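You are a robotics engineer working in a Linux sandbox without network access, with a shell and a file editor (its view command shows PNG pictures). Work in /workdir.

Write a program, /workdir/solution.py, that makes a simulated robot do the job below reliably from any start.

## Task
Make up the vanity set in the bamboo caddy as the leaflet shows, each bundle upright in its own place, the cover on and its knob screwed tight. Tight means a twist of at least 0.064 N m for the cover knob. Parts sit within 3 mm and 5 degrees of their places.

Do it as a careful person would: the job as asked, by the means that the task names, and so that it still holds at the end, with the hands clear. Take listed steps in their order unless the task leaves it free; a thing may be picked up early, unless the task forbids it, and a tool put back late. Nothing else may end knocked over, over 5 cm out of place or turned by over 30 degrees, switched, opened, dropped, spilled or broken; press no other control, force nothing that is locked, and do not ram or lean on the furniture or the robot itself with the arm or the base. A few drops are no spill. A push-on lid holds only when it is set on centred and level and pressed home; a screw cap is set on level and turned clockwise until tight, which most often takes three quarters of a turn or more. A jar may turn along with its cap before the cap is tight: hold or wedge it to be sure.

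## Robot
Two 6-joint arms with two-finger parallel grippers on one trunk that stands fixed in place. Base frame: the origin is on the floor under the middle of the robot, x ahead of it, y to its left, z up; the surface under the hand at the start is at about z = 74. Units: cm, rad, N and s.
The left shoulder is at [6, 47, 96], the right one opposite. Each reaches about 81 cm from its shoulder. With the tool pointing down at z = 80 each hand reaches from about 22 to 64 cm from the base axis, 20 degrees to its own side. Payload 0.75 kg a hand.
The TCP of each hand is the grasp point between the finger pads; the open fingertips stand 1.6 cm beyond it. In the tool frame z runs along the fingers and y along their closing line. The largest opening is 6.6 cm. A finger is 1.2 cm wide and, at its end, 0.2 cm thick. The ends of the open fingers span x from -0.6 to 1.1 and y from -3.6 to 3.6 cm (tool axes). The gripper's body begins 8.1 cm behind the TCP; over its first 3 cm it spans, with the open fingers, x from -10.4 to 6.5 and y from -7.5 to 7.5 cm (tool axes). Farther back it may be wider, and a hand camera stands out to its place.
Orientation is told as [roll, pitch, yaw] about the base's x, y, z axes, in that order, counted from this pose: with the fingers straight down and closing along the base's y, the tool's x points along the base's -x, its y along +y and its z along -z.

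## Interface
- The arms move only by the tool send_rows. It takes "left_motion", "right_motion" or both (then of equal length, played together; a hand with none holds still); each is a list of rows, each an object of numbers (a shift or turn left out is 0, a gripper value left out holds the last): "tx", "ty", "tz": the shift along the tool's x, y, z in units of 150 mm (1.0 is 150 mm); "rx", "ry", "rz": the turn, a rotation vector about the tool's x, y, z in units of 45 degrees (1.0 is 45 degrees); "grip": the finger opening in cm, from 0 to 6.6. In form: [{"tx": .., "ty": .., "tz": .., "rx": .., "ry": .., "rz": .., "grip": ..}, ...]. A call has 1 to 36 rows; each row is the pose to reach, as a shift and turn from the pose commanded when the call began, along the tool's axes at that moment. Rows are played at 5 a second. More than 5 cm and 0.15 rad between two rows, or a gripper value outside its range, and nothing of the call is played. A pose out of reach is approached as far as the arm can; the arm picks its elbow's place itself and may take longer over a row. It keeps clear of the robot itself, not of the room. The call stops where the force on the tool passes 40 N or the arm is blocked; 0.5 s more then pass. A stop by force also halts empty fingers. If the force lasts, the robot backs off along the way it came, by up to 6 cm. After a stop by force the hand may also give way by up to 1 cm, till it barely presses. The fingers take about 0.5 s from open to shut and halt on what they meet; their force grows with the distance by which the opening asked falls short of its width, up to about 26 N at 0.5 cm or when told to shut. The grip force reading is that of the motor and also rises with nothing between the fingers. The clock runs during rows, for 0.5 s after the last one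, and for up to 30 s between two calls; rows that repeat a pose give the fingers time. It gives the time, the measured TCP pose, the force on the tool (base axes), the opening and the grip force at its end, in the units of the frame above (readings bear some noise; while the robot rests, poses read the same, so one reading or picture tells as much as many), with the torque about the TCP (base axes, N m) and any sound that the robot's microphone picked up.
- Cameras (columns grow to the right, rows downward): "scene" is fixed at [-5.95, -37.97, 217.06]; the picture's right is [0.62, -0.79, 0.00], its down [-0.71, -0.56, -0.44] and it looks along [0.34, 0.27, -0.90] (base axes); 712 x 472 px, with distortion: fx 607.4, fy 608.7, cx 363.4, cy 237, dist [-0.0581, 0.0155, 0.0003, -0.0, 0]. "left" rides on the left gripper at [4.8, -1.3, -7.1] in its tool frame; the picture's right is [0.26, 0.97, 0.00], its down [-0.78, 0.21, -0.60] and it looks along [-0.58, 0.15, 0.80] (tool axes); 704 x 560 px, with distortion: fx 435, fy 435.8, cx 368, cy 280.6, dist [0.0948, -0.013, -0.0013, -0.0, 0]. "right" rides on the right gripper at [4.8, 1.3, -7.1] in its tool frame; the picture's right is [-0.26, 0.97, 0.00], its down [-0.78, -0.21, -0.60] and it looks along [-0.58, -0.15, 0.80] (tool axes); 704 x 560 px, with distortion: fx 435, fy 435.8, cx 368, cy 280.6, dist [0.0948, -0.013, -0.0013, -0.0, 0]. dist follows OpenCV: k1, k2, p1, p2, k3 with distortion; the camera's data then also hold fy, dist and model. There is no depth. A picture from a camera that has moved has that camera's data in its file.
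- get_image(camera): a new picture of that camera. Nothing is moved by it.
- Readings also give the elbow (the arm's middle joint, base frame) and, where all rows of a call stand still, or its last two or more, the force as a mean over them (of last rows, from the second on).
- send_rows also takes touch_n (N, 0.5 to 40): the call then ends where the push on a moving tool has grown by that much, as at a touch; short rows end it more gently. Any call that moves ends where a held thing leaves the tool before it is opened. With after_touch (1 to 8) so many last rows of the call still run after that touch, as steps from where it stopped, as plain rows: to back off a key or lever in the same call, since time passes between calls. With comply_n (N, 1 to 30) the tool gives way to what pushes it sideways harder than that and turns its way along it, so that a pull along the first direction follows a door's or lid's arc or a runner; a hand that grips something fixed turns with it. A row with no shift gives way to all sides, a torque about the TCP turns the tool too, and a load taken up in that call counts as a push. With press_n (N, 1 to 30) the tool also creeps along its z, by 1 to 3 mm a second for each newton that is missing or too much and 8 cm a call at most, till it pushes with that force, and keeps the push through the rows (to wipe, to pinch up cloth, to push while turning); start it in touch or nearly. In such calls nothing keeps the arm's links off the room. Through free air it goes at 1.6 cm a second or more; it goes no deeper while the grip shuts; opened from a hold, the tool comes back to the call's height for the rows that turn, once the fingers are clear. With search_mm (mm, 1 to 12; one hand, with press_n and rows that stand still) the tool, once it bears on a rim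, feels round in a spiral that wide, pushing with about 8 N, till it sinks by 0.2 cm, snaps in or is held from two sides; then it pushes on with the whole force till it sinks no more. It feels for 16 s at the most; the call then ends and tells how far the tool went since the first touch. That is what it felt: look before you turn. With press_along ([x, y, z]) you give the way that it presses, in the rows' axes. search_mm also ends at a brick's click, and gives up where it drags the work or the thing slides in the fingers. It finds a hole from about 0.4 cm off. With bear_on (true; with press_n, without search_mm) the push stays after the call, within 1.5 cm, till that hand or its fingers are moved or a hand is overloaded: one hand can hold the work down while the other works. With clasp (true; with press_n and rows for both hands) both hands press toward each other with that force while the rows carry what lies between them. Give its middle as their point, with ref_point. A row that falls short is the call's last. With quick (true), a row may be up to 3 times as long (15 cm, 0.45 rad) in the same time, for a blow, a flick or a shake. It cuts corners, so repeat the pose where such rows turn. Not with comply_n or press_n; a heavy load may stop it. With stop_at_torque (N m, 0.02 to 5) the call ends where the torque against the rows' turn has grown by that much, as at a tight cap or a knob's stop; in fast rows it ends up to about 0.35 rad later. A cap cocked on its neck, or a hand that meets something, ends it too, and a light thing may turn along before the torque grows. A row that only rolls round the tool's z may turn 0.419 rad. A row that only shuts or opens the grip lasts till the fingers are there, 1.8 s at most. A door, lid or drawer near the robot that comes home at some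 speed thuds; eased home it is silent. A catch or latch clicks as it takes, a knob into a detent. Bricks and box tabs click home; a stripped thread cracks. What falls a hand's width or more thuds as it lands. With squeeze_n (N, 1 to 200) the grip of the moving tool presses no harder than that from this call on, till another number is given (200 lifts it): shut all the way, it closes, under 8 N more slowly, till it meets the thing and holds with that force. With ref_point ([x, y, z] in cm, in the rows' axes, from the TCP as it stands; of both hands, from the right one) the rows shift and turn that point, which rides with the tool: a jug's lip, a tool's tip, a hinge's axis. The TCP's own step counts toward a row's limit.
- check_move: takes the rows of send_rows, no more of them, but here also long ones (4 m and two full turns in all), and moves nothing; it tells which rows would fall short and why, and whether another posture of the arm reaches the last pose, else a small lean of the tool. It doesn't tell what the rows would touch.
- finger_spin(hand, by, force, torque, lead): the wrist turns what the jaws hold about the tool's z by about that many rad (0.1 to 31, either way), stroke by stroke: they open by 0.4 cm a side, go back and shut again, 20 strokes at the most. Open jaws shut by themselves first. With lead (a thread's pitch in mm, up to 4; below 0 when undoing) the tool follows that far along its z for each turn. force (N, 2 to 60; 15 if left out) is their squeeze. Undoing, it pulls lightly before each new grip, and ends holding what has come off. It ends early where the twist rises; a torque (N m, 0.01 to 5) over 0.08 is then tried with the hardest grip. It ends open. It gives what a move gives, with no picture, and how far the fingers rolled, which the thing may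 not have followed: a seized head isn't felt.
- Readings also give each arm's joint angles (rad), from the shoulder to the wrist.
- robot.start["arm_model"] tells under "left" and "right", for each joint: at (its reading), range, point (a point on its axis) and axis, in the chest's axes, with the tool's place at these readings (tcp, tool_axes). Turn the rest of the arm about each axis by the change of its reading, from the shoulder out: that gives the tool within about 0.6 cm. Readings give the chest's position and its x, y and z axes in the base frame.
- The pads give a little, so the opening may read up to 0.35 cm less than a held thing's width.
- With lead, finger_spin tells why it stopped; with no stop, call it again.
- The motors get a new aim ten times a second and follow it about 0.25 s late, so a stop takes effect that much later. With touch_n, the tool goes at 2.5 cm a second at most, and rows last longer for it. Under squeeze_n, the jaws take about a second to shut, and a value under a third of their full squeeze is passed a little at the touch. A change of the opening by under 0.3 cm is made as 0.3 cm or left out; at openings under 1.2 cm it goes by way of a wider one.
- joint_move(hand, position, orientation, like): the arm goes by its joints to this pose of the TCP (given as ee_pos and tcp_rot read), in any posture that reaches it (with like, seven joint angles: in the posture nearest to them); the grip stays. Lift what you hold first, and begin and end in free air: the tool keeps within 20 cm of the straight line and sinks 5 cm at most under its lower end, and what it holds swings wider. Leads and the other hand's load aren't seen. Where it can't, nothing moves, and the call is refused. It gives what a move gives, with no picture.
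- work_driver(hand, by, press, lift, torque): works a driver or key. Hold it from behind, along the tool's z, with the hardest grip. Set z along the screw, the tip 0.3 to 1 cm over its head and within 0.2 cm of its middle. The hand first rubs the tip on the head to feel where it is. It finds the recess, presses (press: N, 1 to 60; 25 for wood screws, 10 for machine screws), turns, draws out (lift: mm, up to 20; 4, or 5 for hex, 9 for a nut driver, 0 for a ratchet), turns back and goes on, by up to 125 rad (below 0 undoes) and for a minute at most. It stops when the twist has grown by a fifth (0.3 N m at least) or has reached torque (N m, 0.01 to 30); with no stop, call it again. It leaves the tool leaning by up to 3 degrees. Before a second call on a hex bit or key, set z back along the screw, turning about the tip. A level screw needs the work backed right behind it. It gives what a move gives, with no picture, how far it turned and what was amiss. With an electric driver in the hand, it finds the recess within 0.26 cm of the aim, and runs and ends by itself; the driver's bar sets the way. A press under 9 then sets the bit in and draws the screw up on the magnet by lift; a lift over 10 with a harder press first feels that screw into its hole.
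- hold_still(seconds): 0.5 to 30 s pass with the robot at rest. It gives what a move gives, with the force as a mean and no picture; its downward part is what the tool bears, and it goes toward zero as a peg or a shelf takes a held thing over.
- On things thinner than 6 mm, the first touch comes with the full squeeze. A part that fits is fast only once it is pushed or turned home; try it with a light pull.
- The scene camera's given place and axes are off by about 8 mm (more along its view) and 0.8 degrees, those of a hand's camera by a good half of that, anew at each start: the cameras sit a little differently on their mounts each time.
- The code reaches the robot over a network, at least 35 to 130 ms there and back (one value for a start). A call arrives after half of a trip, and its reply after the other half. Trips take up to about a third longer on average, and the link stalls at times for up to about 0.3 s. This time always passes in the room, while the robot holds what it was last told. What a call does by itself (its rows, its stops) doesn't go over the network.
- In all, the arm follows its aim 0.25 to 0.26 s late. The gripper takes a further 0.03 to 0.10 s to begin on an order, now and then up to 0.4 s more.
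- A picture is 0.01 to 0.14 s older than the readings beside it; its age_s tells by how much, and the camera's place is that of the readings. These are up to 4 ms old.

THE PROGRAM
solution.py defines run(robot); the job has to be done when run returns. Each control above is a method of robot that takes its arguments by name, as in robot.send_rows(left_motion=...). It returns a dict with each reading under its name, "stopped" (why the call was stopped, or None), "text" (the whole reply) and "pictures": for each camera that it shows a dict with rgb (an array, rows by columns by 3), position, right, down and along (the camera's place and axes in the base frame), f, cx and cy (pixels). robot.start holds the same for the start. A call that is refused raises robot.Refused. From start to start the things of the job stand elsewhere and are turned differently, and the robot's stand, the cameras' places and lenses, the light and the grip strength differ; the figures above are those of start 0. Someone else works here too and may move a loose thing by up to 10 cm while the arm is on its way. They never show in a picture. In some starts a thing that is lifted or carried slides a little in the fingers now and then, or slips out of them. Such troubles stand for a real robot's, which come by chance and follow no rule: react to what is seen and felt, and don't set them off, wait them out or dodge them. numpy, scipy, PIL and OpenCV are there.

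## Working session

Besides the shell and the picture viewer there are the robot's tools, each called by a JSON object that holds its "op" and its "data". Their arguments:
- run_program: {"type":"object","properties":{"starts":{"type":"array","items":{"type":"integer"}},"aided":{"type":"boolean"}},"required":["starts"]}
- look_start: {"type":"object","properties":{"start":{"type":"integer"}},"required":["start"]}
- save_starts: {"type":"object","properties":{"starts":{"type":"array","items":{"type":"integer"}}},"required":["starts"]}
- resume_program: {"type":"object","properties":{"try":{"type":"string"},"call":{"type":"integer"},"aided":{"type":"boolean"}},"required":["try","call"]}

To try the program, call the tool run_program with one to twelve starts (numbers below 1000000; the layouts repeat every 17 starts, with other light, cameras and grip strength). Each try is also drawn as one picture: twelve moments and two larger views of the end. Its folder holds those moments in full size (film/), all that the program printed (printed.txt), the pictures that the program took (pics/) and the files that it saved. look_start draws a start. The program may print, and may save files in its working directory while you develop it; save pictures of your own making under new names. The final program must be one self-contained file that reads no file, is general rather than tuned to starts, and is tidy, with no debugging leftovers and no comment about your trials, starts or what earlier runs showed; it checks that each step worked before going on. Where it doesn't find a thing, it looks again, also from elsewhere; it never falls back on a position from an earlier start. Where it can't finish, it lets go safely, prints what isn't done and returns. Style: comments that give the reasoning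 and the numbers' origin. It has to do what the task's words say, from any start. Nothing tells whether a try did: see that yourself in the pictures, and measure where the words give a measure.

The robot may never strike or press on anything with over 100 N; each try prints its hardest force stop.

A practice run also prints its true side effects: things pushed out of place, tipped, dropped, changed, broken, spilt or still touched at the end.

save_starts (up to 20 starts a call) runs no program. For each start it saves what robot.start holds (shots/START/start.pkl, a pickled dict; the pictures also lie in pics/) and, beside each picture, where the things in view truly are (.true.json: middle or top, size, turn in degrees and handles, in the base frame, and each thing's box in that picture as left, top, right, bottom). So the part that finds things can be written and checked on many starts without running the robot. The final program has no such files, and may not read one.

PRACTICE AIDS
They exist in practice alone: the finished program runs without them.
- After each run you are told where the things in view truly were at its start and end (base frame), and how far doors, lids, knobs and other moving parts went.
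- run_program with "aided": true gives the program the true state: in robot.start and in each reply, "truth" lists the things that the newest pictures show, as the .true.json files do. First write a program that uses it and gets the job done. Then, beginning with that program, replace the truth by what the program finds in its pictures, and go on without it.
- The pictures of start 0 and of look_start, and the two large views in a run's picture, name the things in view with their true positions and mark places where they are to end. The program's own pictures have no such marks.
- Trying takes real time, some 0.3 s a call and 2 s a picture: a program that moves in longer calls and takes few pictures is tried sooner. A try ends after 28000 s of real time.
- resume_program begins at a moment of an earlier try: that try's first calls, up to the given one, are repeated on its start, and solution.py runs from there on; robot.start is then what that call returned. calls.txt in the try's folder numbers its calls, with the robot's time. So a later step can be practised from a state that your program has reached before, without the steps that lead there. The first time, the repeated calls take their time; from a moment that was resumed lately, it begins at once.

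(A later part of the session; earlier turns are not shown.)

```bash
cd /workdir && cat src/62_seek.py src/70_plan.py
```

```text
def rests_of(thing):
    """The ways in which a part rests on level ground, as poses over the point under its middle."""
    upright, lying = pose((0, 0, thing.half[2])), hinge(Y, np.pi / 2, (0, 0, thing.half[0] - 0.03))
    if thing.kind == "cover":  # upside down, it leans on its stud by 0.37 rad
        return [upright, lying, upright @ hinge(X, np.pi / 2), hinge(X, np.pi + 0.37, (0, 0, 3.75))]
    return {"divider": [lying], "bundle": [upright, lying],
            "knob": [upright, lying, upright @ hinge(Y, np.pi)]}[thing.kind]


def homes_of(cell, thing, hull):
    """The poses in which the caddy or a holder may keep a part."""
    if thing.kind != "divider":
        return [thing.goal]
    # A divider that falls into the caddy leans across a third of it, and its end shows over the rim.
    end = np.array(list(product([0], (-1.5, 0, 1.5), (2.6, 3.0))))
    fallen = [hinge(Y, side * np.radians(50), (x + side / 2, 0, 2.9)) for x in (-5.2, 0, 5.2) for side in SIDES]
    fallen = sorted((place for place in fallen if hull.at(carry(place, end)) > 0.55), key=hull.score)
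    return HOLDER_PLACES + [divider.goal for divider in cell.dividers] + fallen[-1:]


def match(cell, thing, views, reach, grain):
    """Move a thing to where its edges fit best in several views at once, and tell how well (0 to 1).

    reach limits the shift and turn along the caddy's axes; grain is the pictures' blur in cm.
    """
    start, sights = thing.place, []
    for view in sorted(views, key=lambda view: length(view.camera[:3, 3] - start[:3, 3])):
        pixels = grain * view.picture.focal[0] / length(view.camera[:3, 3] - start[:3, 3])
        blur = 2 ** int(np.clip(round(np.log2(pixels)), 0, 3))
        edges = Edges(view.picture, view.camera, thing.shape, start, cell.scenery(thing) + view.hands, min(blur, 3), 90)
        if len(edges) >= 10 and len(sights) < 6:
            sights.append((view, edges, blur))

    def places(rows):
        turns = rows[..., 3:] - thing.is_round * (rows[..., 3:] @ start[:3, 2:3]) * start[:3, 2]
        return pose(start[:3, 3] + rows[..., :3], turn(turns) @ start[:3, :3])

    def score(rows):
        tried = places(rows)
        return sum(len(edges) * edges.scores(view.picture, inverse(view.camera) @ tried, blur)
                   for view, edges, blur in sights) / (sum(len(edges) for _, edges, _ in sights) + 20)

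    if not sights:
        return 0.0
    row, merit = climb(score, -np.array(reach), reach, 600, cell.rng, 120)
    thing.place = places(row)
    return merit


def levelled(thing, homes):
    """The resting pose that is nearest to a thing's pose: in one of its homes, or else on level ground."""
    place, options = thing.place, []
    for home in homes:
        if length(place[:3, 3] - home[:3, 3]) < 1:
            return pose((*place[:2, 3], home[2, 3]), home[:3, :3])
    for rest in rests_of(thing):
        # The part's own direction that points up; a round part may have rolled.
        up = unit(place[2, :3] * (1, 1, 0)) if thing.is_round and abs(rest[2, 2]) < 0.5 else rest[2, :3]
        for up in (up, up * {"cover": (-1, -1, 1), "knob": 1}.get(thing.kind, -1)):  # its symmetry
            axes = swing(place[:3, :3] @ up, UP) @ place[:3, :3]
            options.append((place[2, :3] @ up, pose((*place[:2, 3], level_at(place[:3, 3]) + rest[2, 3]), axes)))
    return max(options, key=lambda option: option[0])[1]


def side_up(cell, cover, views):
    """The cover is as high as it is wide, so only its stud tells which side is up."""
    def merit(place):
        fits = [StudFit(view.picture, view.camera, place, cell.scenery(cover) + view.hands,
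                        spread_of([0.15] * 3, [0.01] * 3)).support for view in views if view.arm]
        return sum(fits) / (np.count_nonzero(fits) + 1) + 0.1 * place[2, 2]

    return max(cover.place @ hinge(X, np.arange(4) * np.pi / 2), key=merit)


def locate(cell, thing, views, middle=(0, 1), reach=(42, 27)):
    """Search views for a thing, first by its colours and then by its edges. Tells whether it is found."""
    low, high = np.subtract(middle, reach), np.add(middle, reach)
    scenery = cell.scenery(thing)
    hull = Hull(thing, [Cues(view, scenery, thing.shape) for view in views], (*low, TABLE_TOP + 0.2), (*high, 8.5))
    guesses = []
    for rest in rests_of(thing):
        spots = [np.full(2, np.inf)]

        def score(rows):
            fresh = (length(rows[:, None, :2] - spots) > 3.5).all(1) & ((level_at(rows) > 0) == inside)
            return hull.score(level_poses(rows, level_at(rows)) @ rest) * fresh

        # Only round parts can rest on the caddy's floor. Its shade passes for dark ones, so it gets one guess only.
        for inside in (False, False, False, thing.is_round):
            row, merit = climb(score, (*low, 0), (*high, 2 * np.pi), 12000, cell.rng)
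            spots.append(row[:2])
            guesses += [level_poses(row, level_at(row)) @ rest] * bool(merit > 0.1)
    homes = homes_of(cell, thing, hull)
    taken = [t.place[:3, 3] for t in cell.things if t.place is not None and t is not thing and t.kind == thing.kind]
    # A part's edges score 0.3 to 0.6 where it is, and under 0.25 on other things.
    best, found = 0.0, None
    for number, thing.place in enumerate(guesses + homes):
        if number < len(guesses):
            match(cell, thing, views, (2, 2, 0, 0, 0, 0.4), 0.3)
        match(cell, thing, views, (0.4, 0.4, 0.4, 0.12, 0.12, 0.1), 0.15)
        merit = match(cell, thing, views, (0.15, 0.15, 0.15, 0.04, 0.04, 0.04), 0.05)
        if merit > best and hull.score(thing.place) > 0.1 and all(length(thing.place[:3, 3] - t) > 1 for t in taken):
            best, found = merit, thing.place
    if best < 0.27:
        thing.last, thing.place = found, None  # worth a closer look
        return False
    thing.place = found
    if thing is cell.cover and not in_caddy(found):
        thing.place = found = side_up(cell, thing, views)
    # It rests level, unless it fits clearly better leaning on something.
    thing.place = levelled(thing, homes)
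    shift = 0.5 + thing.half[1] * length(twist_between(found, thing.place)[3:])
    match(cell, thing, views, (shift, shift, 0, 0, 0, 0.1), 0.15)
    if match(cell, thing, views, (0.15, 0.15, 0, 0, 0, 0.04), 0.05) < best * (0.8 if thing is cell.cover else 0.9):
        thing.place = found
    return True


def survey(cell):
    """Find the board and the leaflet, calibrate the arms while they look over the table, and find the parts."""
    for arm in cell.arms:
        if arm.model:  # the arm may have hidden the board the last time
            arm.park[[0, 5]] = arm.sign * cell.rng.uniform(-0.4, 0.3)
        arm.follow(np.linspace(arm.q, arm.park, 40))
    picture = cell.picture("scene")
    cell.base = inverse(find_board(picture, [screen for arm in cell.arms for screen in arm.screens(arm.q)], cell.rng))
    cell.scene_camera, cell.leaflet = cell.base @ picture.told_pose, None
    for arm in cell.arms:
        arm.model = Calibration(cell.base @ arm.shoulder, arm.mount())
    for thing in cell.things:
        thing.lose()
    views = [overview(cell)]
    cell.scene_camera = views[0].camera
    cell.leaflet = find_leaflet(views[0], cell.rng)
    for arm in cell.arms:
        own = sweep(cell, arm)
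        if sum(view.on_board for view in own) < 4:
            raise Trouble(f"the {arm.side} camera does not make out the board")
        seat_camera(cell, own)
        views += own
    for view in views[1:]:
        if cell.leaflet is None:
            cell.leaflet = find_leaflet(view, cell.rng)
    for thing in cell.dividers + cell.bundles + [cell.knob, cell.cover]:
        locate(cell, thing, views)
    cell.surveyed = True


def seek(cell, thing):
    """Find a part again: first around where it last was, then all over the table."""
    if thing.last is not None:
        spot = np.array([*thing.last[:2, 3], 2])
        arm = min(cell.arms, key=lambda arm: length(arm.model.shoulder[:3, 3] - spot))
        views = [overview(cell)]
        for distance in (34, 30, 28, 26):
            views += look_at(cell, arm, spot, distance, views, OPEN)
        if locate(cell, thing, views, spot[:2], (16, 16)):
            return
    if not locate(cell, thing, [overview(cell)] + [view for arm in cell.arms for view in sweep(cell, arm)]):
        raise Trouble(f"the {thing.name} is not found")


def inspect(cell):
    """Measure from both sides where the bundles stand in the caddy; they show through the cover, if faintly."""
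    views, unseen = [], cell.bundles
    for _ in range(3):
        for arm in sorted(cell.arms, key=lambda arm: arm is cell.lookout or arm.parked):
            cell.park(cell.other(arm))
            for view in look_at(cell, arm, np.array([2 * arm.sign, 0, 6]), 21, views, OPEN):
                # The caddy has 0.8 mm of play on the board, and it is the places in the caddy that count.
                caddy = Fit(view.picture, view.camera, CADDY, np.eye(4), cell.scenery() + view.hands,
                            resting_spread(np.eye(4), 0.06, 0.008, 0.01, 0.001), None)
                view.camera = inverse(caddy.sight()[0])
                views.append(view)
        unseen = [b for b in unseen if not (views and cell.fit(b, views[-2:], resting_spread(b.place, 0.2)))]
        if not unseen:
            break
    if not cell.covered:
        for bundle in unseen:
            bundle.lose()
    cell.inspected = True


# ---------------------------------------------------------------------------
# Choosing an arm and a grasp that serve both where a part is and where it goes.
# ---------------------------------------------------------------------------

# tool is its pose in the part's frame, and pad the point of the tool that bears on the part.
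Grasp = namedtuple("Grasp", "tool pad width opening cost")
Move = namedtuple("Move", "arm grasp start end final cost")
STOP_COST = 2.0  # of setting a part down on the way: as much as two grasps that lean by 45 degrees
HOVER = 7.5      # cm before a grasp, from where the camera sees the whole part


def grasps_of(thing):
    """Grasps by the part's upper end, its +z. The fingers close along its y; the hand may lean about that line."""
    top, leans = thing.half[2], [0, 10, 20, 30, 38, 45, 52, 60]
    # Each hold: the height on the part, the point of the tool, leans, width, opening, cost.
    # Shallow ones cost more, since a part may slide in the fingers.
    holds = {
        "divider": [(top - 1.8, PAD, leans, 4.3, 5.8, 0), (top - 1.2, PAD, leans, 4.3, 5.8, 0.4),
                    (top - 1.8, CORNER, [38, 45, 52, 60, 75, 90], 4.3, 5.6, 1.5),
                    (top - 0.6, TIP, range(0, 91, 15), 4.3, 5.6, 4 * STOP_COST)],
        "bundle": [(top - 2.0, PAD, leans, 3.7, 5.6, 0), (top - 1.2, PAD, leans, 3.7, 5.6, 0.5),
                   (top - 1.0, TIP, [45, 52, 56, 60, 64], 3.7, 5.2, 2.0),
                   (0, PAD, [75, 90], 3.7, 5.6, 0.3), (0, TIP, [60, 75, 90], 3.7, 5.2, 1.0)],
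        "cover": [(top - depth, PAD, leans, 5.8, OPEN, 0.5 * (3.8 - depth)) for depth in (3.8, 3.1, 2.6, 2.0, 1.2)],
        "knob": [(0.4, PAD, leans, 2.75, 4.6, 0), (0.4, TIP, range(0, 181, 15), 2.75, 4.6, 0.6)],
    }[thing.kind]
    frames = [np.eye(4)] * len(holds)
    if thing.kind == "cover":
        # Its walls fix the hand's heading. Its stud does not, so by that it is reached farther out.
        frames += list(hinge(Z, np.arange(12) * np.pi / 12))
        holds += [(top + 0.68, TIP, [20, 35, 50], STUD_WIDTH, 3.0, 1.8)] * 12
        # Fallen over, it is taken near an end, from whichever side is up, and stood on its other end.
        frames += list(hinge(X, np.arange(4) * np.pi / 2, (4.5, 0, 0)))
        holds += [(top - depth, PAD, [30, 45, 60], 5.8, OPEN, 3 * STOP_COST) for depth in (2.5, 1.0, 2.5, 1.0)]
    grasps = [Grasp(frame @ hinge(Y, np.radians(lean), (0, 0, height)) @ pose(axes=FINGERS_DOWN)
                    @ hinge(Z, roll) @ pose(-pad), pad, *rest)
              for frame, (height, pad, leans, *rest) in zip(frames, holds) for lean in leans for roll in (0, np.pi)]
    itself, balls = Blocks([(pose((0, 0, 50)), thing.half, thing.is_round)]), hand_balls(3, 0)
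    return [g for g in grasps if itself.distance(carry(raised(g.tool, 50), balls[:, :3]), balls[:, 3]).min() > 0.3]


def by_stud(grasp):
    return grasp.width == STUD_WIDTH


def spins_of(thing):
    """The turns about its own axis that leave a part as it is."""
    return hinge(Z, np.arange(0, 2 * np.pi, np.pi / 12 if thing.is_round else np.pi))


def relabels_of(thing):
    """All turns that leave a part as it is; bundles and dividers are alike at both ends."""
    spins = spins_of(thing)
    return np.vstack([spins, hinge(Y, np.pi) @ spins]) if thing.kind in ("bundle", "divider") else spins


def ramp(value, free, costly):
    """0 up to free, 1 at costly, and growing by the square."""
    return np.maximum((value - free) / (costly - free), 0) ** 2


def cramp(q):
    """What speaks against postures: near its ends and its singular poses the arm aims badly."""
    return np.where(within_range(q), 0, np.inf) + (
        ramp(q[..., 2], 1.1, 0.72) + ramp(q[..., 4], 0.6, 0.33)
        + ramp(np.abs(q[..., 3]), 1.2, 2.0) + ramp(np.abs(q[..., 5]), 2.2, 2.9))


def strain(arm, tools, rise):
    """What speaks against tool poses and those rise cm above them; infinite out of reach."""
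    lean, slant = np.arccos(np.clip(-tools[..., 2, 2], -1, 1)), np.abs(tools[..., 2, 1])
    cost, fair = np.full(lean.shape, np.inf), (lean < 1.15) & (slant < 0.55)
    tools = tools[fair]
    cost[fair] = (ramp(lean[fair], 0, 0.8) + ramp(slant[fair], 0, 0.3)
                  + ramp((tools @ arm.model.mount)[..., 2, 2], -0.5, 0.1)  # the camera should see the board
                  + sum(cramp(arm.model.angles(raised(tools, height))) for height in (0, rise)) / 2)
    return cost


def crowding(cell, arm, tool, grasp, blocks, rise):
    """What speaks against the hand's way in and out; infinite where it would touch."""
    ways = ((grasp.opening, [tool @ pose((0, 0, -back)) for back in (0, 1.5, 3, 5, HOVER)]),
            (grasp.width, [raised(tool, height) for height in (0, rise / 2, rise)]))
    fingers = bulk = np.inf
    for gap, tools in ways:
        path = arm.model.angles(np.array(tools))
        if not within_range(path, 0.15).all():
            return np.inf
        fingers, bulk = np.minimum((fingers, bulk), np.min(cell.room(arm, path, blocks, gap, alone=True), 1))
    return np.inf if fingers < 0.15 or bulk < 0.7 else ramp(fingers, 0.9, 0.3) + ramp(bulk, 2.5, 1.0)


def rise_at(thing, place):
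    """How far a part goes straight up or down there: in the caddy it must clear what stands in it."""
    if not in_caddy(place):
        return 3.0
    return {"divider": 4.8, "bundle": 8.5, "cover": 6.3, "knob": 2.5}[thing.kind]


def in_caddy(place):
    return abs(place[0, 3]) < 8 and abs(place[1, 3]) < 3


class Site:
    """A place of a part under its labels, with what each arm and grasp cost there.

    Crowding is slow to work out, so it is added only where a plan relies on it.
    """

    def __init__(self, cell, thing, places, grasps, blocks):
        self.cell, self.places, self.grasps, self.blocks = cell, places, grasps, blocks
        self.rise = rise_at(thing, places[0])
        tools = places[:, None] @ np.array([grasp.tool for grasp in grasps])
        self.costs = np.stack([strain(arm, tools, self.rise) for arm in cell.arms], 1)
        self.exact = np.isinf(self.costs)

    def firm(self, arm, grasp):
        """Make the least cost of an arm and a grasp exact; gives the part's pose for it."""
        costs, exact = self.costs[:, arm, grasp], self.exact[:, arm, grasp]
        while not exact[label := costs.argmin()]:
            tool = self.places[label] @ self.grasps[grasp].tool
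            costs[label] += crowding(self.cell, self.cell.arms[arm], tool, self.grasps[grasp], self.blocks, self.rise)
            exact[label] = True
        return self.places[label]


def free_spots(cell, thing):
    """Poses in which a part can be set down on the way: on the mat, or a divider in a holder."""
    others = [t.place[:3, 3] for t in cell.things if t is not thing and t.place is not None]
    if thing.kind == "divider":
        return [home for home in HOLDER_PLACES if all(length(home[:3, 3] - other) > 2 for other in others)]
    blocks, spots = cell.blocks(thing, mat=False), []
    for rest in rests_of(thing)[:1 if thing is cell.cover and thing.now()[2, 2] > 0.5 else 2]:
        yaws = {"bundle": (6, 1), "cover": (12, 6), "knob": (12, 1)}[thing.kind][int(rest[2, 2] > 0.5)]  # that differ
        for row in product(range(-24, 25, 6), (-10, -7.5, -3, 2, 7.5, 11), np.arange(yaws) * np.pi / 6):
            place = level_poses(np.array(row), 0) @ rest
            rim = carry(place, thing.skin()) * (1, 1, 0) + (0, 0, 0.8)
            if (np.abs(rim[:, :2] - BOARD_MIDDLE) < BOARD_HALF - 1).all() and blocks.distance(rim).min() > 1.6:
                spots.append(place)
    return spots


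def stud_risk(cell, thing, move):
    """What speaks against carrying the cover by its stud: a small slide ends that hold, so keep it short and low."""
    start, end = (raised(place, height) @ move.grasp.tool
                  for place, height in ((move.start, 0 if thing.holder else 3), (move.end, 2.5)))
    path = cell.first_clear(move.arm, glides(move.arm, start, end), 0.7, thing, inverse(move.grasp.tool),
                            gap=STUD_WIDTH, alone=True)
    return 4 * STOP_COST if path is None else 0.05 * strides(path).sum()


def cheapest(first, stops, tolls, goal, grasp_costs, count):
    """The cheapest chain of so many stops: its cost, and [(arm, grasp, where to)] with -1 for the goal."""
    carrying, trail = first + grasp_costs, []
    for _ in range(count):
        arriving = (carrying + stops).reshape(len(stops), -1)
        leaving = (arriving.min(1) + tolls)[:, None, None] + stops
        trail.append((arriving.argmin(1), leaving.argmin(0).ravel()))
        carrying = leaving.min(0) + grasp_costs
    total = carrying + goal
    legs = [(total.argmin(), -1)]
    for arrivals, origins in reversed(trail):
        stop = origins[legs[0][0]]
        legs.insert(0, (arrivals[stop], stop))
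    return total.min(), [(*divmod(choice, len(grasp_costs)), stop) for choice, stop in legs]


def plan(cell, thing, without=(), away=None, clearance=18):
    """The first move of the cheapest way to a part's goal, from where it lies or as it is held; or None.

    without lists other parts to leave out of account. With away, the way leads
    over a spot that is clearance cm from that point.
    """
    grasps, blocks, labels = thing.grasps, cell.blocks(thing, *without), relabels_of(thing)
    if thing.holder:
        grasps = [thing.grasp._replace(tool=inverse(thing.held))] + grasps
    grasp_costs = np.array([grasp.cost for grasp in grasps])
    goal = Site(cell, thing, thing.goal @ spins_of(thing), grasps, blocks)
    # Held by its stud or its end, the cover cannot be pressed home.
    goal.costs[..., [by_stud(g) or abs(carry(g.tool, g.pad)[0]) > 3 for g in grasps]] = np.inf
    start = Site(cell, thing, thing.now() @ labels, grasps, blocks)
    if thing.holder:
        start.costs[:], start.exact[:] = np.inf, True
        start.costs[0, cell.arms.index(thing.holder), 0] = 0
    best, stops, least, tolls, fined = None, [], None, None, set()
    for count in range(away is not None, 3):
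        if best and best.cost < count * STOP_COST + 0.5:
            break
        if count and not stops:
            stops = [Site(cell, thing, spot @ labels, grasps, blocks) for spot in free_spots(cell, thing)
                     if away is None or length(spot[:3, 3] - away) >= clearance]
            if not stops:
                break
            least = np.array([stop.costs.min(0) for stop in stops])
            # Short ways are better, and a lying part may roll.
            tolls = np.array([STOP_COST + 0.01 * length(stop.places[0, :3, 3] - thing.now()[:3, 3])
                              + 0.5 * (stop.places[0, 2, 2] < 0.5) for stop in stops])
        while True:
            cost, legs = cheapest(start.costs.min(0), least, tolls, goal.costs.min(0), grasp_costs, count)
            if cost >= (best.cost if best else np.inf):
                break
            sites = [start] + [stops[stop] for *_, stop in legs[:-1]] + [goal]
            before = sum(site.exact.sum() for site in sites)
            ends = [[site.firm(arm, grasp) for site in sites[i:i + 2]] for i, (arm, grasp, _) in enumerate(legs)]
            arm, grasp, _ = legs[0]
            move = Move(cell.arms[arm], grasps[grasp], *ends[0], count == 0, cost)
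            if sum(site.exact.sum() for site in sites) == before:
                if legs[0] in fined or not by_stud(move.grasp):
                    best = move
                    break
                fined.add(legs[0])
                sites[1].costs[:, arm, grasp] += stud_risk(cell, thing, move)
            for *_, stop in legs[:-1]:
                least[stop] = stops[stop].costs.min(0)
    return best
```

```bash
cd /workdir && cat src/80_skills.py
```

```text
# ---------------------------------------------------------------------------
# Taking a part, carrying it and setting it down.
# ---------------------------------------------------------------------------

SQUEEZE = {"divider": 14, "bundle": 10, "cover": 20, "knob": 10}  # N


def held_spread(thing, slack):
    """The doubt about a held part: it can slide over the pads and swing about the line between them."""
    axes = adjoint(inverse(thing.held) @ pose(thing.grasp.pad))
    return axes @ spread_of(0.2 * slack, 0.06, 0.2 * slack, 0.03, 0.08 * slack, 0.03) @ axes.T


def holds(arm, grasp):
    """Whether the fingers stand as far apart as the part is wide; their pads give by up to 0.35 cm."""
    return max(grasp.width - 0.5, 0.15) < arm.gap < grasp.width + 0.4


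def feel(thing):
    if not holds(thing.holder, thing.grasp):
        raise Trouble(f"the {thing.name} has slipped out")


def watch(cell, thing, slack=0.4):
    """See how the held part sits in the hand. Unless the views agree, it may have slid: look again, and wider."""
    best = None
    for slack in (slack, 2.5, 4):
        feel(thing)
        held, sighting = thing.held, cell.fit(thing, cell.looks(thing.holder), held_spread(thing, slack))
        # By chance alone a wide search meets up to 0.1 more of the edges.
        if sighting and (not best or sighting.share > best.share + 0.12):
            best = sighting
        else:
            thing.held = held
        if best and best.agreed:
            return
    if not best:
        raise Trouble(f"the {thing.name} is not seen in the hand")


def reach_for(cell, thing, arm, grasp):
    """Bring the open fingers around a part, making sure twice on the way that it is still there."""
    def hand(back):
        return thing.place @ grasp.tool @ pose((0, 0, -back))

    cell.park(cell.other(arm))
    cell.travel(arm, arm.model.angles(hand(HOVER)), grasp.opening)
    slotted = thing.kind == "divider" and thing.place[2, 2] > 0.99
    needed = 0.32 if thing is cell.cover else 0.2  # half of an outline can be lost against the dark beyond the table
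    # The last aim is taken with the fingertips just short of the part.
    pad, way = carry(grasp.tool, grasp.pad), grasp.tool[:3, 2]
    short = max(3.3, 1.3 + np.min((thing.half + pad * np.sign(way)) / (np.abs(way) + 1e-9)))
    for back, slide in ((short + 1.2, 0.25), (short, 0.12)):
        if not cell.fit(thing, [cell.look(arm)], resting_spread(thing.place, 0.02 if slotted else slide), needed):
            thing.lose()
            raise Trouble(f"the {thing.name} is not where it was")
        arm.line(hand(back), 1.2)
    arm.aim(hand(short), grasp.pad, (grasp.opening - grasp.width) / 5)
    arm.line(hand(0), 0.9)
    if not arm.aim(hand(0), grasp.pad, 0.15) and length(carry(arm.tool, grasp.pad) - carry(hand(0), grasp.pad)) > 0.6:
        thing.lose()
        raise Trouble(f"the fingers do not get around the {thing.name}")


def clasp(thing, arm, grasp):
    """Shut the fingers, which centre the part between them."""
    held = inverse(arm.tool) @ thing.place
    held[1, 3] -= carry(held @ grasp.tool, grasp.pad)[1]
    arm.grip(0, SQUEEZE[thing.kind])
    if not holds(arm, grasp):
        thing.lose()
        raise Trouble(f"the fingers missed the {thing.name}")
    thing.held, thing.grasp, thing.holder, arm.load = held, grasp, arm, thing


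def release(thing, end):
    """Open the fingers; the part should come to rest as high and as level as its end."""
    arm = thing.holder
    thing.place, thing.holder, arm.load = pose((*thing.now()[:2, 3], end[2, 3]), end[:3, :3]), None, None
    arm.grip(thing.grasp.opening)


def seen_at_rest(cell, thing, arm):
    return cell.fit(thing, cell.looks(arm), resting_spread(thing.place, 0.2, rise=0.08, tilt=0.02))


def take(cell, thing, move):
    arm, grasp = move.arm, move.grasp
    thing.place = move.start
    reach_for(cell, thing, arm, grasp)
    if grasp.pad is CORNER:
        # A divider that lies flat is so low that the fingertips have to slide on the ground.
        arm.line(raised(arm.tool, -0.3), 0.2, free=False)
        arm.press(2)
    clasp(thing, arm, grasp)
    arm.line(raised(arm.tool, rise_at(thing, thing.place)), 1.0)
    feel(thing)


def bring(cell, thing, end, height):
    """Carry the held part to a height over its end, and see there how it sits in the hand."""
    cell.travel(thing.holder, thing.holder.model.angles(raised(end, height) @ inverse(thing.held)))
    feel(thing)
    if not cell.lookout:
        post_lookout(cell, thing, end)
    watch(cell, thing, 1)


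def line_up(thing, place, within):
    """Bring the held part's foot over its place. Tells whether it came within so many cm."""
    return thing.holder.aim(place @ inverse(thing.held), carry(thing.held, (0, 0, -thing.half[2])), within)


def steer(thing, place, step):
    thing.holder.line(place @ inverse(thing.held), step, free=False)


def lower(cell, thing, place, step, slack=0.35):
    """Lower the held part to a pose, and see that it got there."""
    steer(thing, place, step)
    watch(cell, thing)
    if thing.now()[2, 3] > place[2, 3] + slack:
        raise Jam(f"the {thing.name} does not go down")


def set_down(cell, thing, end):
    bring(cell, thing, end, 2.5)
    if thing.kind == "divider":
        line_up(thing, raised(end, 1.6), 0.08)
        lower(cell, thing, raised(end, 0.6), 0.4)
    else:
        line_up(thing, raised(end, 0.7), 0.5)
    lower(cell, thing, raised(end, -0.1), 0.4, 0.7)
    release(thing, end)


def feed(thing, place, slack=0.2, force=3, sways=((0, 0), (0.2, 0.2), (0.35, 0.35))):
    """Lower the held part a little into a close fit. Where it catches, press and sway it in figures of eight.

    A leaning hand that is only told to go deeper pushes along its own axis, which wedges the part.
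    """
    steer(thing, place, 0.4)
    for sway in (*sways, None):
        x, y, z = place[:3, 3] - thing.now()[:3, 3]
        if -z < slack:
            return
        if sway is None:
            raise Jam(f"the {thing.name} catches")
        angles = np.linspace(0, 2 * np.pi, 13 if any(sway) else 2)
        thing.holder.press(force, [(x + sway[0] * np.sin(a), y + sway[1] * np.sin(2 * a), 0) for a in angles])


def insert_divider(cell, thing, goal):
    """The slots leave 0.5 mm a side, so one corner goes into its slot first and guides the other."""
    over = CADDY_RIM - CADDY_FLOOR
    bring(cell, thing, goal, over + 1.5)
    corner = np.array([goal[0, 3], -2.15, CADDY_RIM])

    def leaning(angle, y, z):
        return hinge(X, angle, corner + (0, y, z)) @ pose(-corner) @ raised(goal, over)

    def check_lean():
        """In both slots it can lean by 4 degrees at most."""
        watch(cell, thing)
        if abs(thing.now()[0, 2]) > np.radians(7):
            raise Trouble(f"the {thing.name} has missed its slots")

    line_up(thing, leaning(0.2, 0.15, 0.6), 0.15)
    watch(cell, thing)
    line_up(thing, leaning(0.2, 0.15, 0.3), 0.08)
    feed(thing, leaning(0.2, 0.05, -0.3))
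    # At this lean the high corner meets the rim when the low one is 0.85 cm deep.
    feed(thing, leaning(0.2, -0.1, -0.8))
    # It passes the far wall only while the divider bears on the near one.
    steer(thing, leaning(0.12, -0.3, -0.6), 0.8)
    feed(thing, leaning(0.08, -0.25, -0.95), 0.3)
    feed(thing, leaning(0.02, -0.1, -1.5), 0.4)
    check_lean()
    feed(thing, raised(goal, 0.9), 0.4)
    feed(thing, raised(goal, -0.15), 0.25)
    check_lean()
    if thing.now()[2, 3] > goal[2, 3] + 0.3:
        raise Jam(f"the {thing.name} sticks in its slots")
    thing.holder.relax()
    release(thing, goal)


def insert_bundle(cell, thing, goal):
    """Its third of the caddy leaves 4 mm a side: it is lined up over the dividers, the rim and the floor."""
    arm = thing.holder
    bring(cell, thing, goal, 8.0)
    line_up(thing, raised(goal, 7.2), 0.15)
    lower(cell, thing, raised(goal, 4.2), 1.0, 0.7)
    line_up(thing, raised(goal, 4.0), 0.12)
    # It shifts by up to 3 mm as the hand opens, so it is set down until it stands well. A third of a shift recurs.
    aim = goal
    for tries_left in range(6, -1, -1):
        lower(cell, thing, raised(aim, 0.5), 0.8, 0.7)
        # Dragged over the floor it would swing in the grip, so the last aim is a hair above it.
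        if not any(line_up(thing, raised(aim, 0.1), within) for within in (0.06, 0.1)):
            steer(thing, aim, 0.4)
        release(thing, goal)
        if not (tries_left and seen_at_rest(cell, thing, arm)):
            return
        miss = (thing.place - goal)[:3, 3] * (1, 1, 0)
        if length(miss) < 0.13:
            return
        aim = shifted(goal, np.clip((aim - goal)[:3, 3] - miss / 3, -0.18, 0.18))
        clasp(thing, arm, thing.grasp)


def seat_cover(cell, thing, goal):
    """The cover fits the caddy's lip closely. Pressed lightly and swayed, it finds its way down the lip's bevel."""
    bring(cell, thing, goal, 6.3)
    line_up(thing, raised(goal, 5.6), 0.15)
    lower(cell, thing, raised(goal, 1.7), 0.8, 0.7)
    line_up(thing, raised(goal, 1.4), 0.1)
    # The caddy tips easily across its length, so the cover sways less that way.
    for height in (0.3, -0.1):
        feed(thing, raised(goal, height), 0.3, 5, ((0, 0), (0.4, 0.15), (0.7, 0.3), (1.0, 0.4)))
    watch(cell, thing)
    if thing.now()[2, 3] > goal[2, 3] + 0.3:
        raise Jam("the cover stays on the caddy's lip")
    thing.holder.relax()
    release(thing, goal)


def start_knob(cell, thing, goal):
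    """Set the knob on the stud, where its thread begins."""
    bring(cell, thing, goal, THREAD + 1.6)
    line_up(thing, raised(goal, THREAD + 0.8), 0.07)
    watch(cell, thing)
    line_up(thing, raised(goal, THREAD + 0.7), 0.07)
    steer(thing, raised(goal, THREAD - 0.3), 0.3)
    thing.holder.press(3)
    watch(cell, thing)
    down = thing.now()
    if not on_stud(thing, down):
        if not lifts_cover(cell, thing):
            raise Jam("the knob does not go on the stud")
        feed(thing, down, 0.3)
    thing.holder.relax()
    release(thing, raised(goal, THREAD))


def lifts_cover(cell, knob):
    """Try the held knob with a light pull: if its thread has caught, the cover comes up with it."""
    arm, cover = knob.holder, cell.cover
    arm.line(raised(arm.tool, 1.5), 0.6)
    views, lift = cell.looks(arm), (knob.now() - raised(knob.goal, THREAD))[:3, 3]

    def merit(place):
        return sum(Fit(view.picture, view.camera, cover.shape, place, cell.scenery(cover) + view.hands,
                       resting_spread(place, 0.15, rise=0.2), cell.rng).merit for view in views)

    return merit(shifted(cover.place, lift)) > merit(cover.place)


def on_stud(knob, place):
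    off = place[:3, 3] - knob.goal[:3, 3]
    return length(off[:2]) < 0.4 and abs(off[2] - THREAD / 2) < THREAD / 2 + 0.22 and place[2, 2] > 0.98


def put(cell, thing, move):
    """Set the held part down at the move's end and see where it rests. After three jams it is left lifted clear."""
    skills = {"divider": insert_divider, "bundle": insert_bundle, "cover": seat_cover, "knob": start_knob}
    arm = thing.holder
    for tries_left in (2, 1, 0):
        try:
            (skills[thing.kind] if move.final else set_down)(cell, thing, move.end)
            break
        except Trouble as trouble:
            if not (thing.holder and holds(arm, thing.grasp)):
                raise
            lift = move.end[2, 3] + rise_at(thing, move.end) - thing.now()[2, 3]
            arm.line(raised(arm.tool, max(lift, 1)), 0.8)
            if not (tries_left and isinstance(trouble, Jam)):
                raise
            print(trouble)
    arm.line(arm.tool @ pose((0, 0, -HOVER)), 1.0)
    if not seen_at_rest(cell, thing, arm):
        thing.lose()


# ---------------------------------------------------------------------------
# Screwing the knob on. It lies too far out for the hand to stand upright over
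# it, so the leaning hand swings around it, lets go and swings back.
# ---------------------------------------------------------------------------

TIGHT = 0.07  # N m; a tenth over what is asked, and the stop comes later than told


def best_stroke(cell):
    """The arm, the grasp and the two headings between which the hand swings best around the knob."""
    knob, options = cell.knob, []
    headings, blocks = np.radians(np.arange(-180, 360, 10)), cell.blocks(knob)
    for arm, grasp in product(cell.arms, [g for g in knob.grasps if not g.cost and g.tool[2, 2] < -0.7]):
        path = arm.model.angles(hinge(Z, headings, knob.goal[:3, 3]) @ grasp.tool)
        good = (cramp(path) < 0.8) & (cell.room(arm, path, blocks, grasp.opening, alone=True)[1] > 1.5)
        first = 0
        for i in range(1, len(path)):
            if not (good[i - 1] and good[i]) or np.abs(path[i] - path[i - 1]).max() > 0.5:
                first = i
            elif i - first <= 15:
                lean = np.arccos(-grasp.tool[2, 2])
                merit = headings[i] - headings[first] - 2 * lean - cramp(path[first:i + 1]).mean()
                options.append((merit, arm, grasp, headings[first], headings[i]))
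    if not options:
        raise Trouble("no arm can turn the knob")
    return max(options, key=lambda option: option[0])[1:]


def screw_knob(cell):
    """Run the knob down to its last half turn. If it is there already, turn it tight."""
    knob, cover = cell.knob, cell.cover
    arm, grasp, low, high = best_stroke(cell)

    def hand(heading):
        return hinge(Z, heading, knob.place[:3, 3]) @ grasp.tool

    def heading():
        return high - 1 + turn_of(arm.tool[:3, :3] @ hand(high - 1)[:3, :3].T)[2]

    def swing_to(end, step, **options):
        arm.follow(arm.model.angles(hand(np.linspace(heading(), end, 30))), step, **options)

    def stroke(angle, squeeze, **options):
        """Swing back, grip, turn clockwise by an angle and let go. Tells whether the torque stopped it."""
        swing_to(high, 4.4)
        if not any(arm.aim(hand(high), within=within) for within in (0.15, 0.3)):
            raise Trouble("the fingers do not get around the knob")
        arm.grip(0, squeeze)
        if not holds(arm, grasp):
            knob.lose()
            raise Trouble("the fingers missed the knob")
        try:
            swing_to(high - angle, 4.0, free=False, **options)
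        except Trouble as trouble:
            if "torque" not in str(trouble):
                raise
        stopped = bool(arm.reply["stopped"])
        knob.place[2, 3] = max(knob.goal[2, 3], knob.place[2, 3] - PITCH * (high - heading()) / (2 * np.pi))
        if not stopped:
            arm.relax()
        arm.grip(grasp.width + 0.85)
        return stopped

    knob.place = hinge(Z, high, knob.place[:3, 3])
    reach_for(cell, knob, arm, grasp)
    knob.place[:2, 3] = (knob.place[:2, 3] + knob.goal[:2, 3]) / 2
    cell.inspected = firm = False
    # The pads carry 0.009 N m for each N of squeeze: at 7 N they slip before it is tight, at 18 N well after.
    if knob.bearer:
        # Two stops tell that it is tight. The joints' friction can feign one, so those that come early count half.
        turned = stops = 0
        while stops < 2 and turned < 5 * np.pi:
            stopped = stroke(high - low, 18, stop_at_torque=TIGHT)
            turned += high - heading()
            stops += stopped * (1 if turned > 2.3 else 0.5)
        firm = stops >= 2
        stroke(0.6, 16)  # after a stop the hand jerks back, so the last twist is one without a stop
    else:
        way = 2 * np.pi * (min(THREAD, knob.place[2, 3] - knob.goal[2, 3]) / PITCH - 0.5)
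        for done in np.arange(0, way - 0.3, high - low):
            stroke(min(high - low, way - done), 7)
    arm.line(arm.tool @ pose((0, 0, -HOVER)), 1.0)
    if not cell.fit(knob, cell.looks(arm), resting_spread(knob.place, 0.08, rise=0.3)):
        knob.lose()
    if knob.place is None or knob.place[2, 3] > knob.goal[2, 3] + 0.2:
        raise Trouble("the knob has not gone down its thread")
    cell.tight, knob.bearer, knob.held = firm, cover, pose((knob.place[2, 3] - cover.goal[2, 3]) * UP)
    cover.cap, cover.grasps = knob_shape(knob.held[2, 3]), [g for g in cover.grasps if not by_stud(g)]
```

```bash
cd /workdir && cat src/90_job.py; cat dev/ed.py; cat dev/t11.py; cat dev/build.py
```

```text
# ---------------------------------------------------------------------------
# The job.
# ---------------------------------------------------------------------------

ANY_SPOT = {"away": np.zeros(3), "clearance": 0}


def in_place(cell, thing):
    """Whether a part is done. The limits keep the measuring error within the 3 mm and 5 degrees allowed."""
    if thing.place is None or thing.holder:
        return False
    if thing is cell.knob:
        return cell.tight
    # Dividers and cover are held by their fit. The bundles stand free, and get less leeway while they can be reached.
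    limit = 0.3 if thing.kind != "bundle" else 0.23 if cell.covered else 0.17
    off = thing.place[:3, 3] - thing.goal[:3, 3]
    return length(off[:2]) < limit and abs(off[2]) < 0.3 and abs(thing.place[2, 2]) > np.cos(0.06)


def next_move(cell, thing):
    """The part to move next, its move and the detour asked of it: the part that is due, or one in its way."""
    detour = {}
    if cell.covered and thing not in (cell.cover, cell.knob):
        thing, detour = cell.cover, ANY_SPOT
    move = plan(cell, thing, **detour)
    if not detour and (move is None or move.cost > 5 * STOP_COST):
        spot = thing.place[:3, 3]
        near = [other for other in cell.besides(thing)
                if length(other.place[:3, 3] - spot) < 20 and not (in_place(cell, other) or other.bearer)]
        for others in [[other] for other in near] + [near] * (move is None):
            freed = plan(cell, thing, without=others)
            if freed and (move is None or freed.cost + 2 * STOP_COST < move.cost):
                for other in sorted(others, key=lambda other: length(other.place[:3, 3] - spot)):
                    aside = plan(cell, other, away=spot)
                    if aside:
                        return other, aside, {"away": spot}
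    if move is None:
        thing.lose()
        raise Trouble(f"no arm can move the {thing.name} as needed")
    return thing, move, detour


def undone(cell):
    """The parts that are not in place, in the leaflet's order."""
    return [thing for thing in cell.things if not in_place(cell, thing)]


def shift_part(cell, thing):
    """Take a part, or one that is in its way, and put it in its place or at a stop on the way there."""
    thing, move, detour = next_move(cell, thing)
    cell.inspected &= thing in (cell.cover, cell.knob) and not cell.tight
    take(cell, thing, move)
    # It may sit in the hand otherwise than planned, so where it goes is chosen anew.
    move = plan(cell, thing, **detour)
    if move is None:
        raise Trouble(f"the {thing.name} cannot be set down as it is held")
    put(cell, thing, move)


def name_dividers(cell):
    """They are alike: one in a slot goes by that slot's name, and of two loose ones the nearer comes first."""
    left, right = cell.dividers

    def rank(place):
        if place is None:
            return 1000
        return 2000 if length((place - right.goal)[:3, 3]) < 1 else length((place - left.goal)[:3, 3])

    if rank(right.place) < rank(left.place):
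        left.place, left.last, right.place, right.last = right.place, right.last, left.place, left.last


def advance(cell):
    """Do the next step, as it follows from what is known of the table."""
    knob, cover = cell.knob, cell.cover
    if knob.bearer and cover.place is not None:
        knob.place = cover.place @ knob.held
    name_dividers(cell)
    due, lost = (undone(cell) + [knob])[0], [thing for thing in cell.things if thing.place is None]
    if not cell.surveyed:
        survey(cell)
    elif lost:
        seek(cell, lost[0])
    elif not knob.bearer and on_stud(knob, knob.place):
        screw_knob(cell)
    elif due in (cover, knob) and not cell.inspected:
        inspect(cell)  # a jolt can shift the bundles, even while the knob is screwed on
    elif due is knob and knob.bearer:
        screw_knob(cell)
    else:
        shift_part(cell, due)


def free_hand(cell, arm):
    """Set down what a hand still holds, on a free spot or else where it is, and draw the hand back."""
    thing = arm.load
    if thing:
        with suppress(Trouble):
            feel(thing)
            move = plan(cell, thing, **ANY_SPOT)
            if move:
                return put(cell, thing, move)
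    if arm.load:
        with suppress(Trouble):  # the touch ends it
            feel(thing)
            drop = carry(thing.now(), thing.skin())[:, 2].min() - TABLE_TOP
            arm.line(raised(arm.tool, -drop), 0.5, free=False, touch_n=6)
        thing.lose()
    if arm.model and arm.tool[2, 3] < 14:
        with suppress(Trouble):
            arm.grip(min(arm.gap + 1.5, OPEN))
            arm.line(arm.tool @ pose((0, 0, -HOVER)), 1.0)


def recover(cell):
    cell.inspected = False
    for arm in cell.arms:
        free_hand(cell, arm)


def run(robot):
    cell, troubles = Cell(robot), []
    # The job takes 13 to 20 steps. It is given up when the same trouble keeps coming back.
    for _ in range(70):
        try:
            advance(cell)
        except Trouble as trouble:
            print(trouble)
            troubles.append(str(trouble))
            recover(cell)
        if (cell.inspected and not undone(cell)) or any(troubles.count(trouble) > 5 for trouble in troubles):
            break
    for arm in sorted(cell.arms, key=lambda arm: arm is not cell.lookout):
        with suppress(Trouble):
            cell.park(arm)
    names = ", ".join(thing.name for thing in undone(cell))
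    print(f"Not done: {names}." if names else "The vanity set is made up.")
import glob
def path(f,a):
    if '/' in f: return f
    F=[g for g in glob.glob('/workdir/src/*.py') if a in open(g).read()]
    if len(F)>1: F=[g for g in F if g.split('/')[-1].startswith(f)]
    assert len(F)==1,(F,a); return F[0]
def sub(f,a,b):
    f=path(f,a); s=open(f).read(); assert s.count(a)==1,(f,s.count(a),a); open(f,'w').write(s.replace(a,b))
def cut(f,a,b,new=''):
    f=path(f,a); s=open(f).read(); i=s.index(a); j=s.index(b,i) if b else len(s); open(f,'w').write(s[:i]+new+s[j:])
from redo import *
c=cell_at('054_start170054','at34'); c.cover.place=None
V=[]
for f in sorted(glob.glob('/workdir/runs/053_start170054/pics/*.png')):
    if 5<=int(os.path.basename(f)[:3])<=45:
        for a in c.arms: a.q=a.park
        V.append(view_of(c,f))
print([v.on_board for v in V])
for s in range(8):
    c.rng=np.random.default_rng(s); c.cover.place=c.cover.last=None
    r=locate(c,c.cover,V); print(s,r and show(c.cover.place),c.cover.place[2,2].round(2),round(c.cover.merit,2))
import sys,glob
from hooks import source
s=source(len(sys.argv)>1)
for f in sys.argv[1:]: s+='\n\n'+open(f).read()
compile(s,'solution.py','exec'); open('/workdir/solution.py','w').write(s); print(len(s.splitlines()),'lines')
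```

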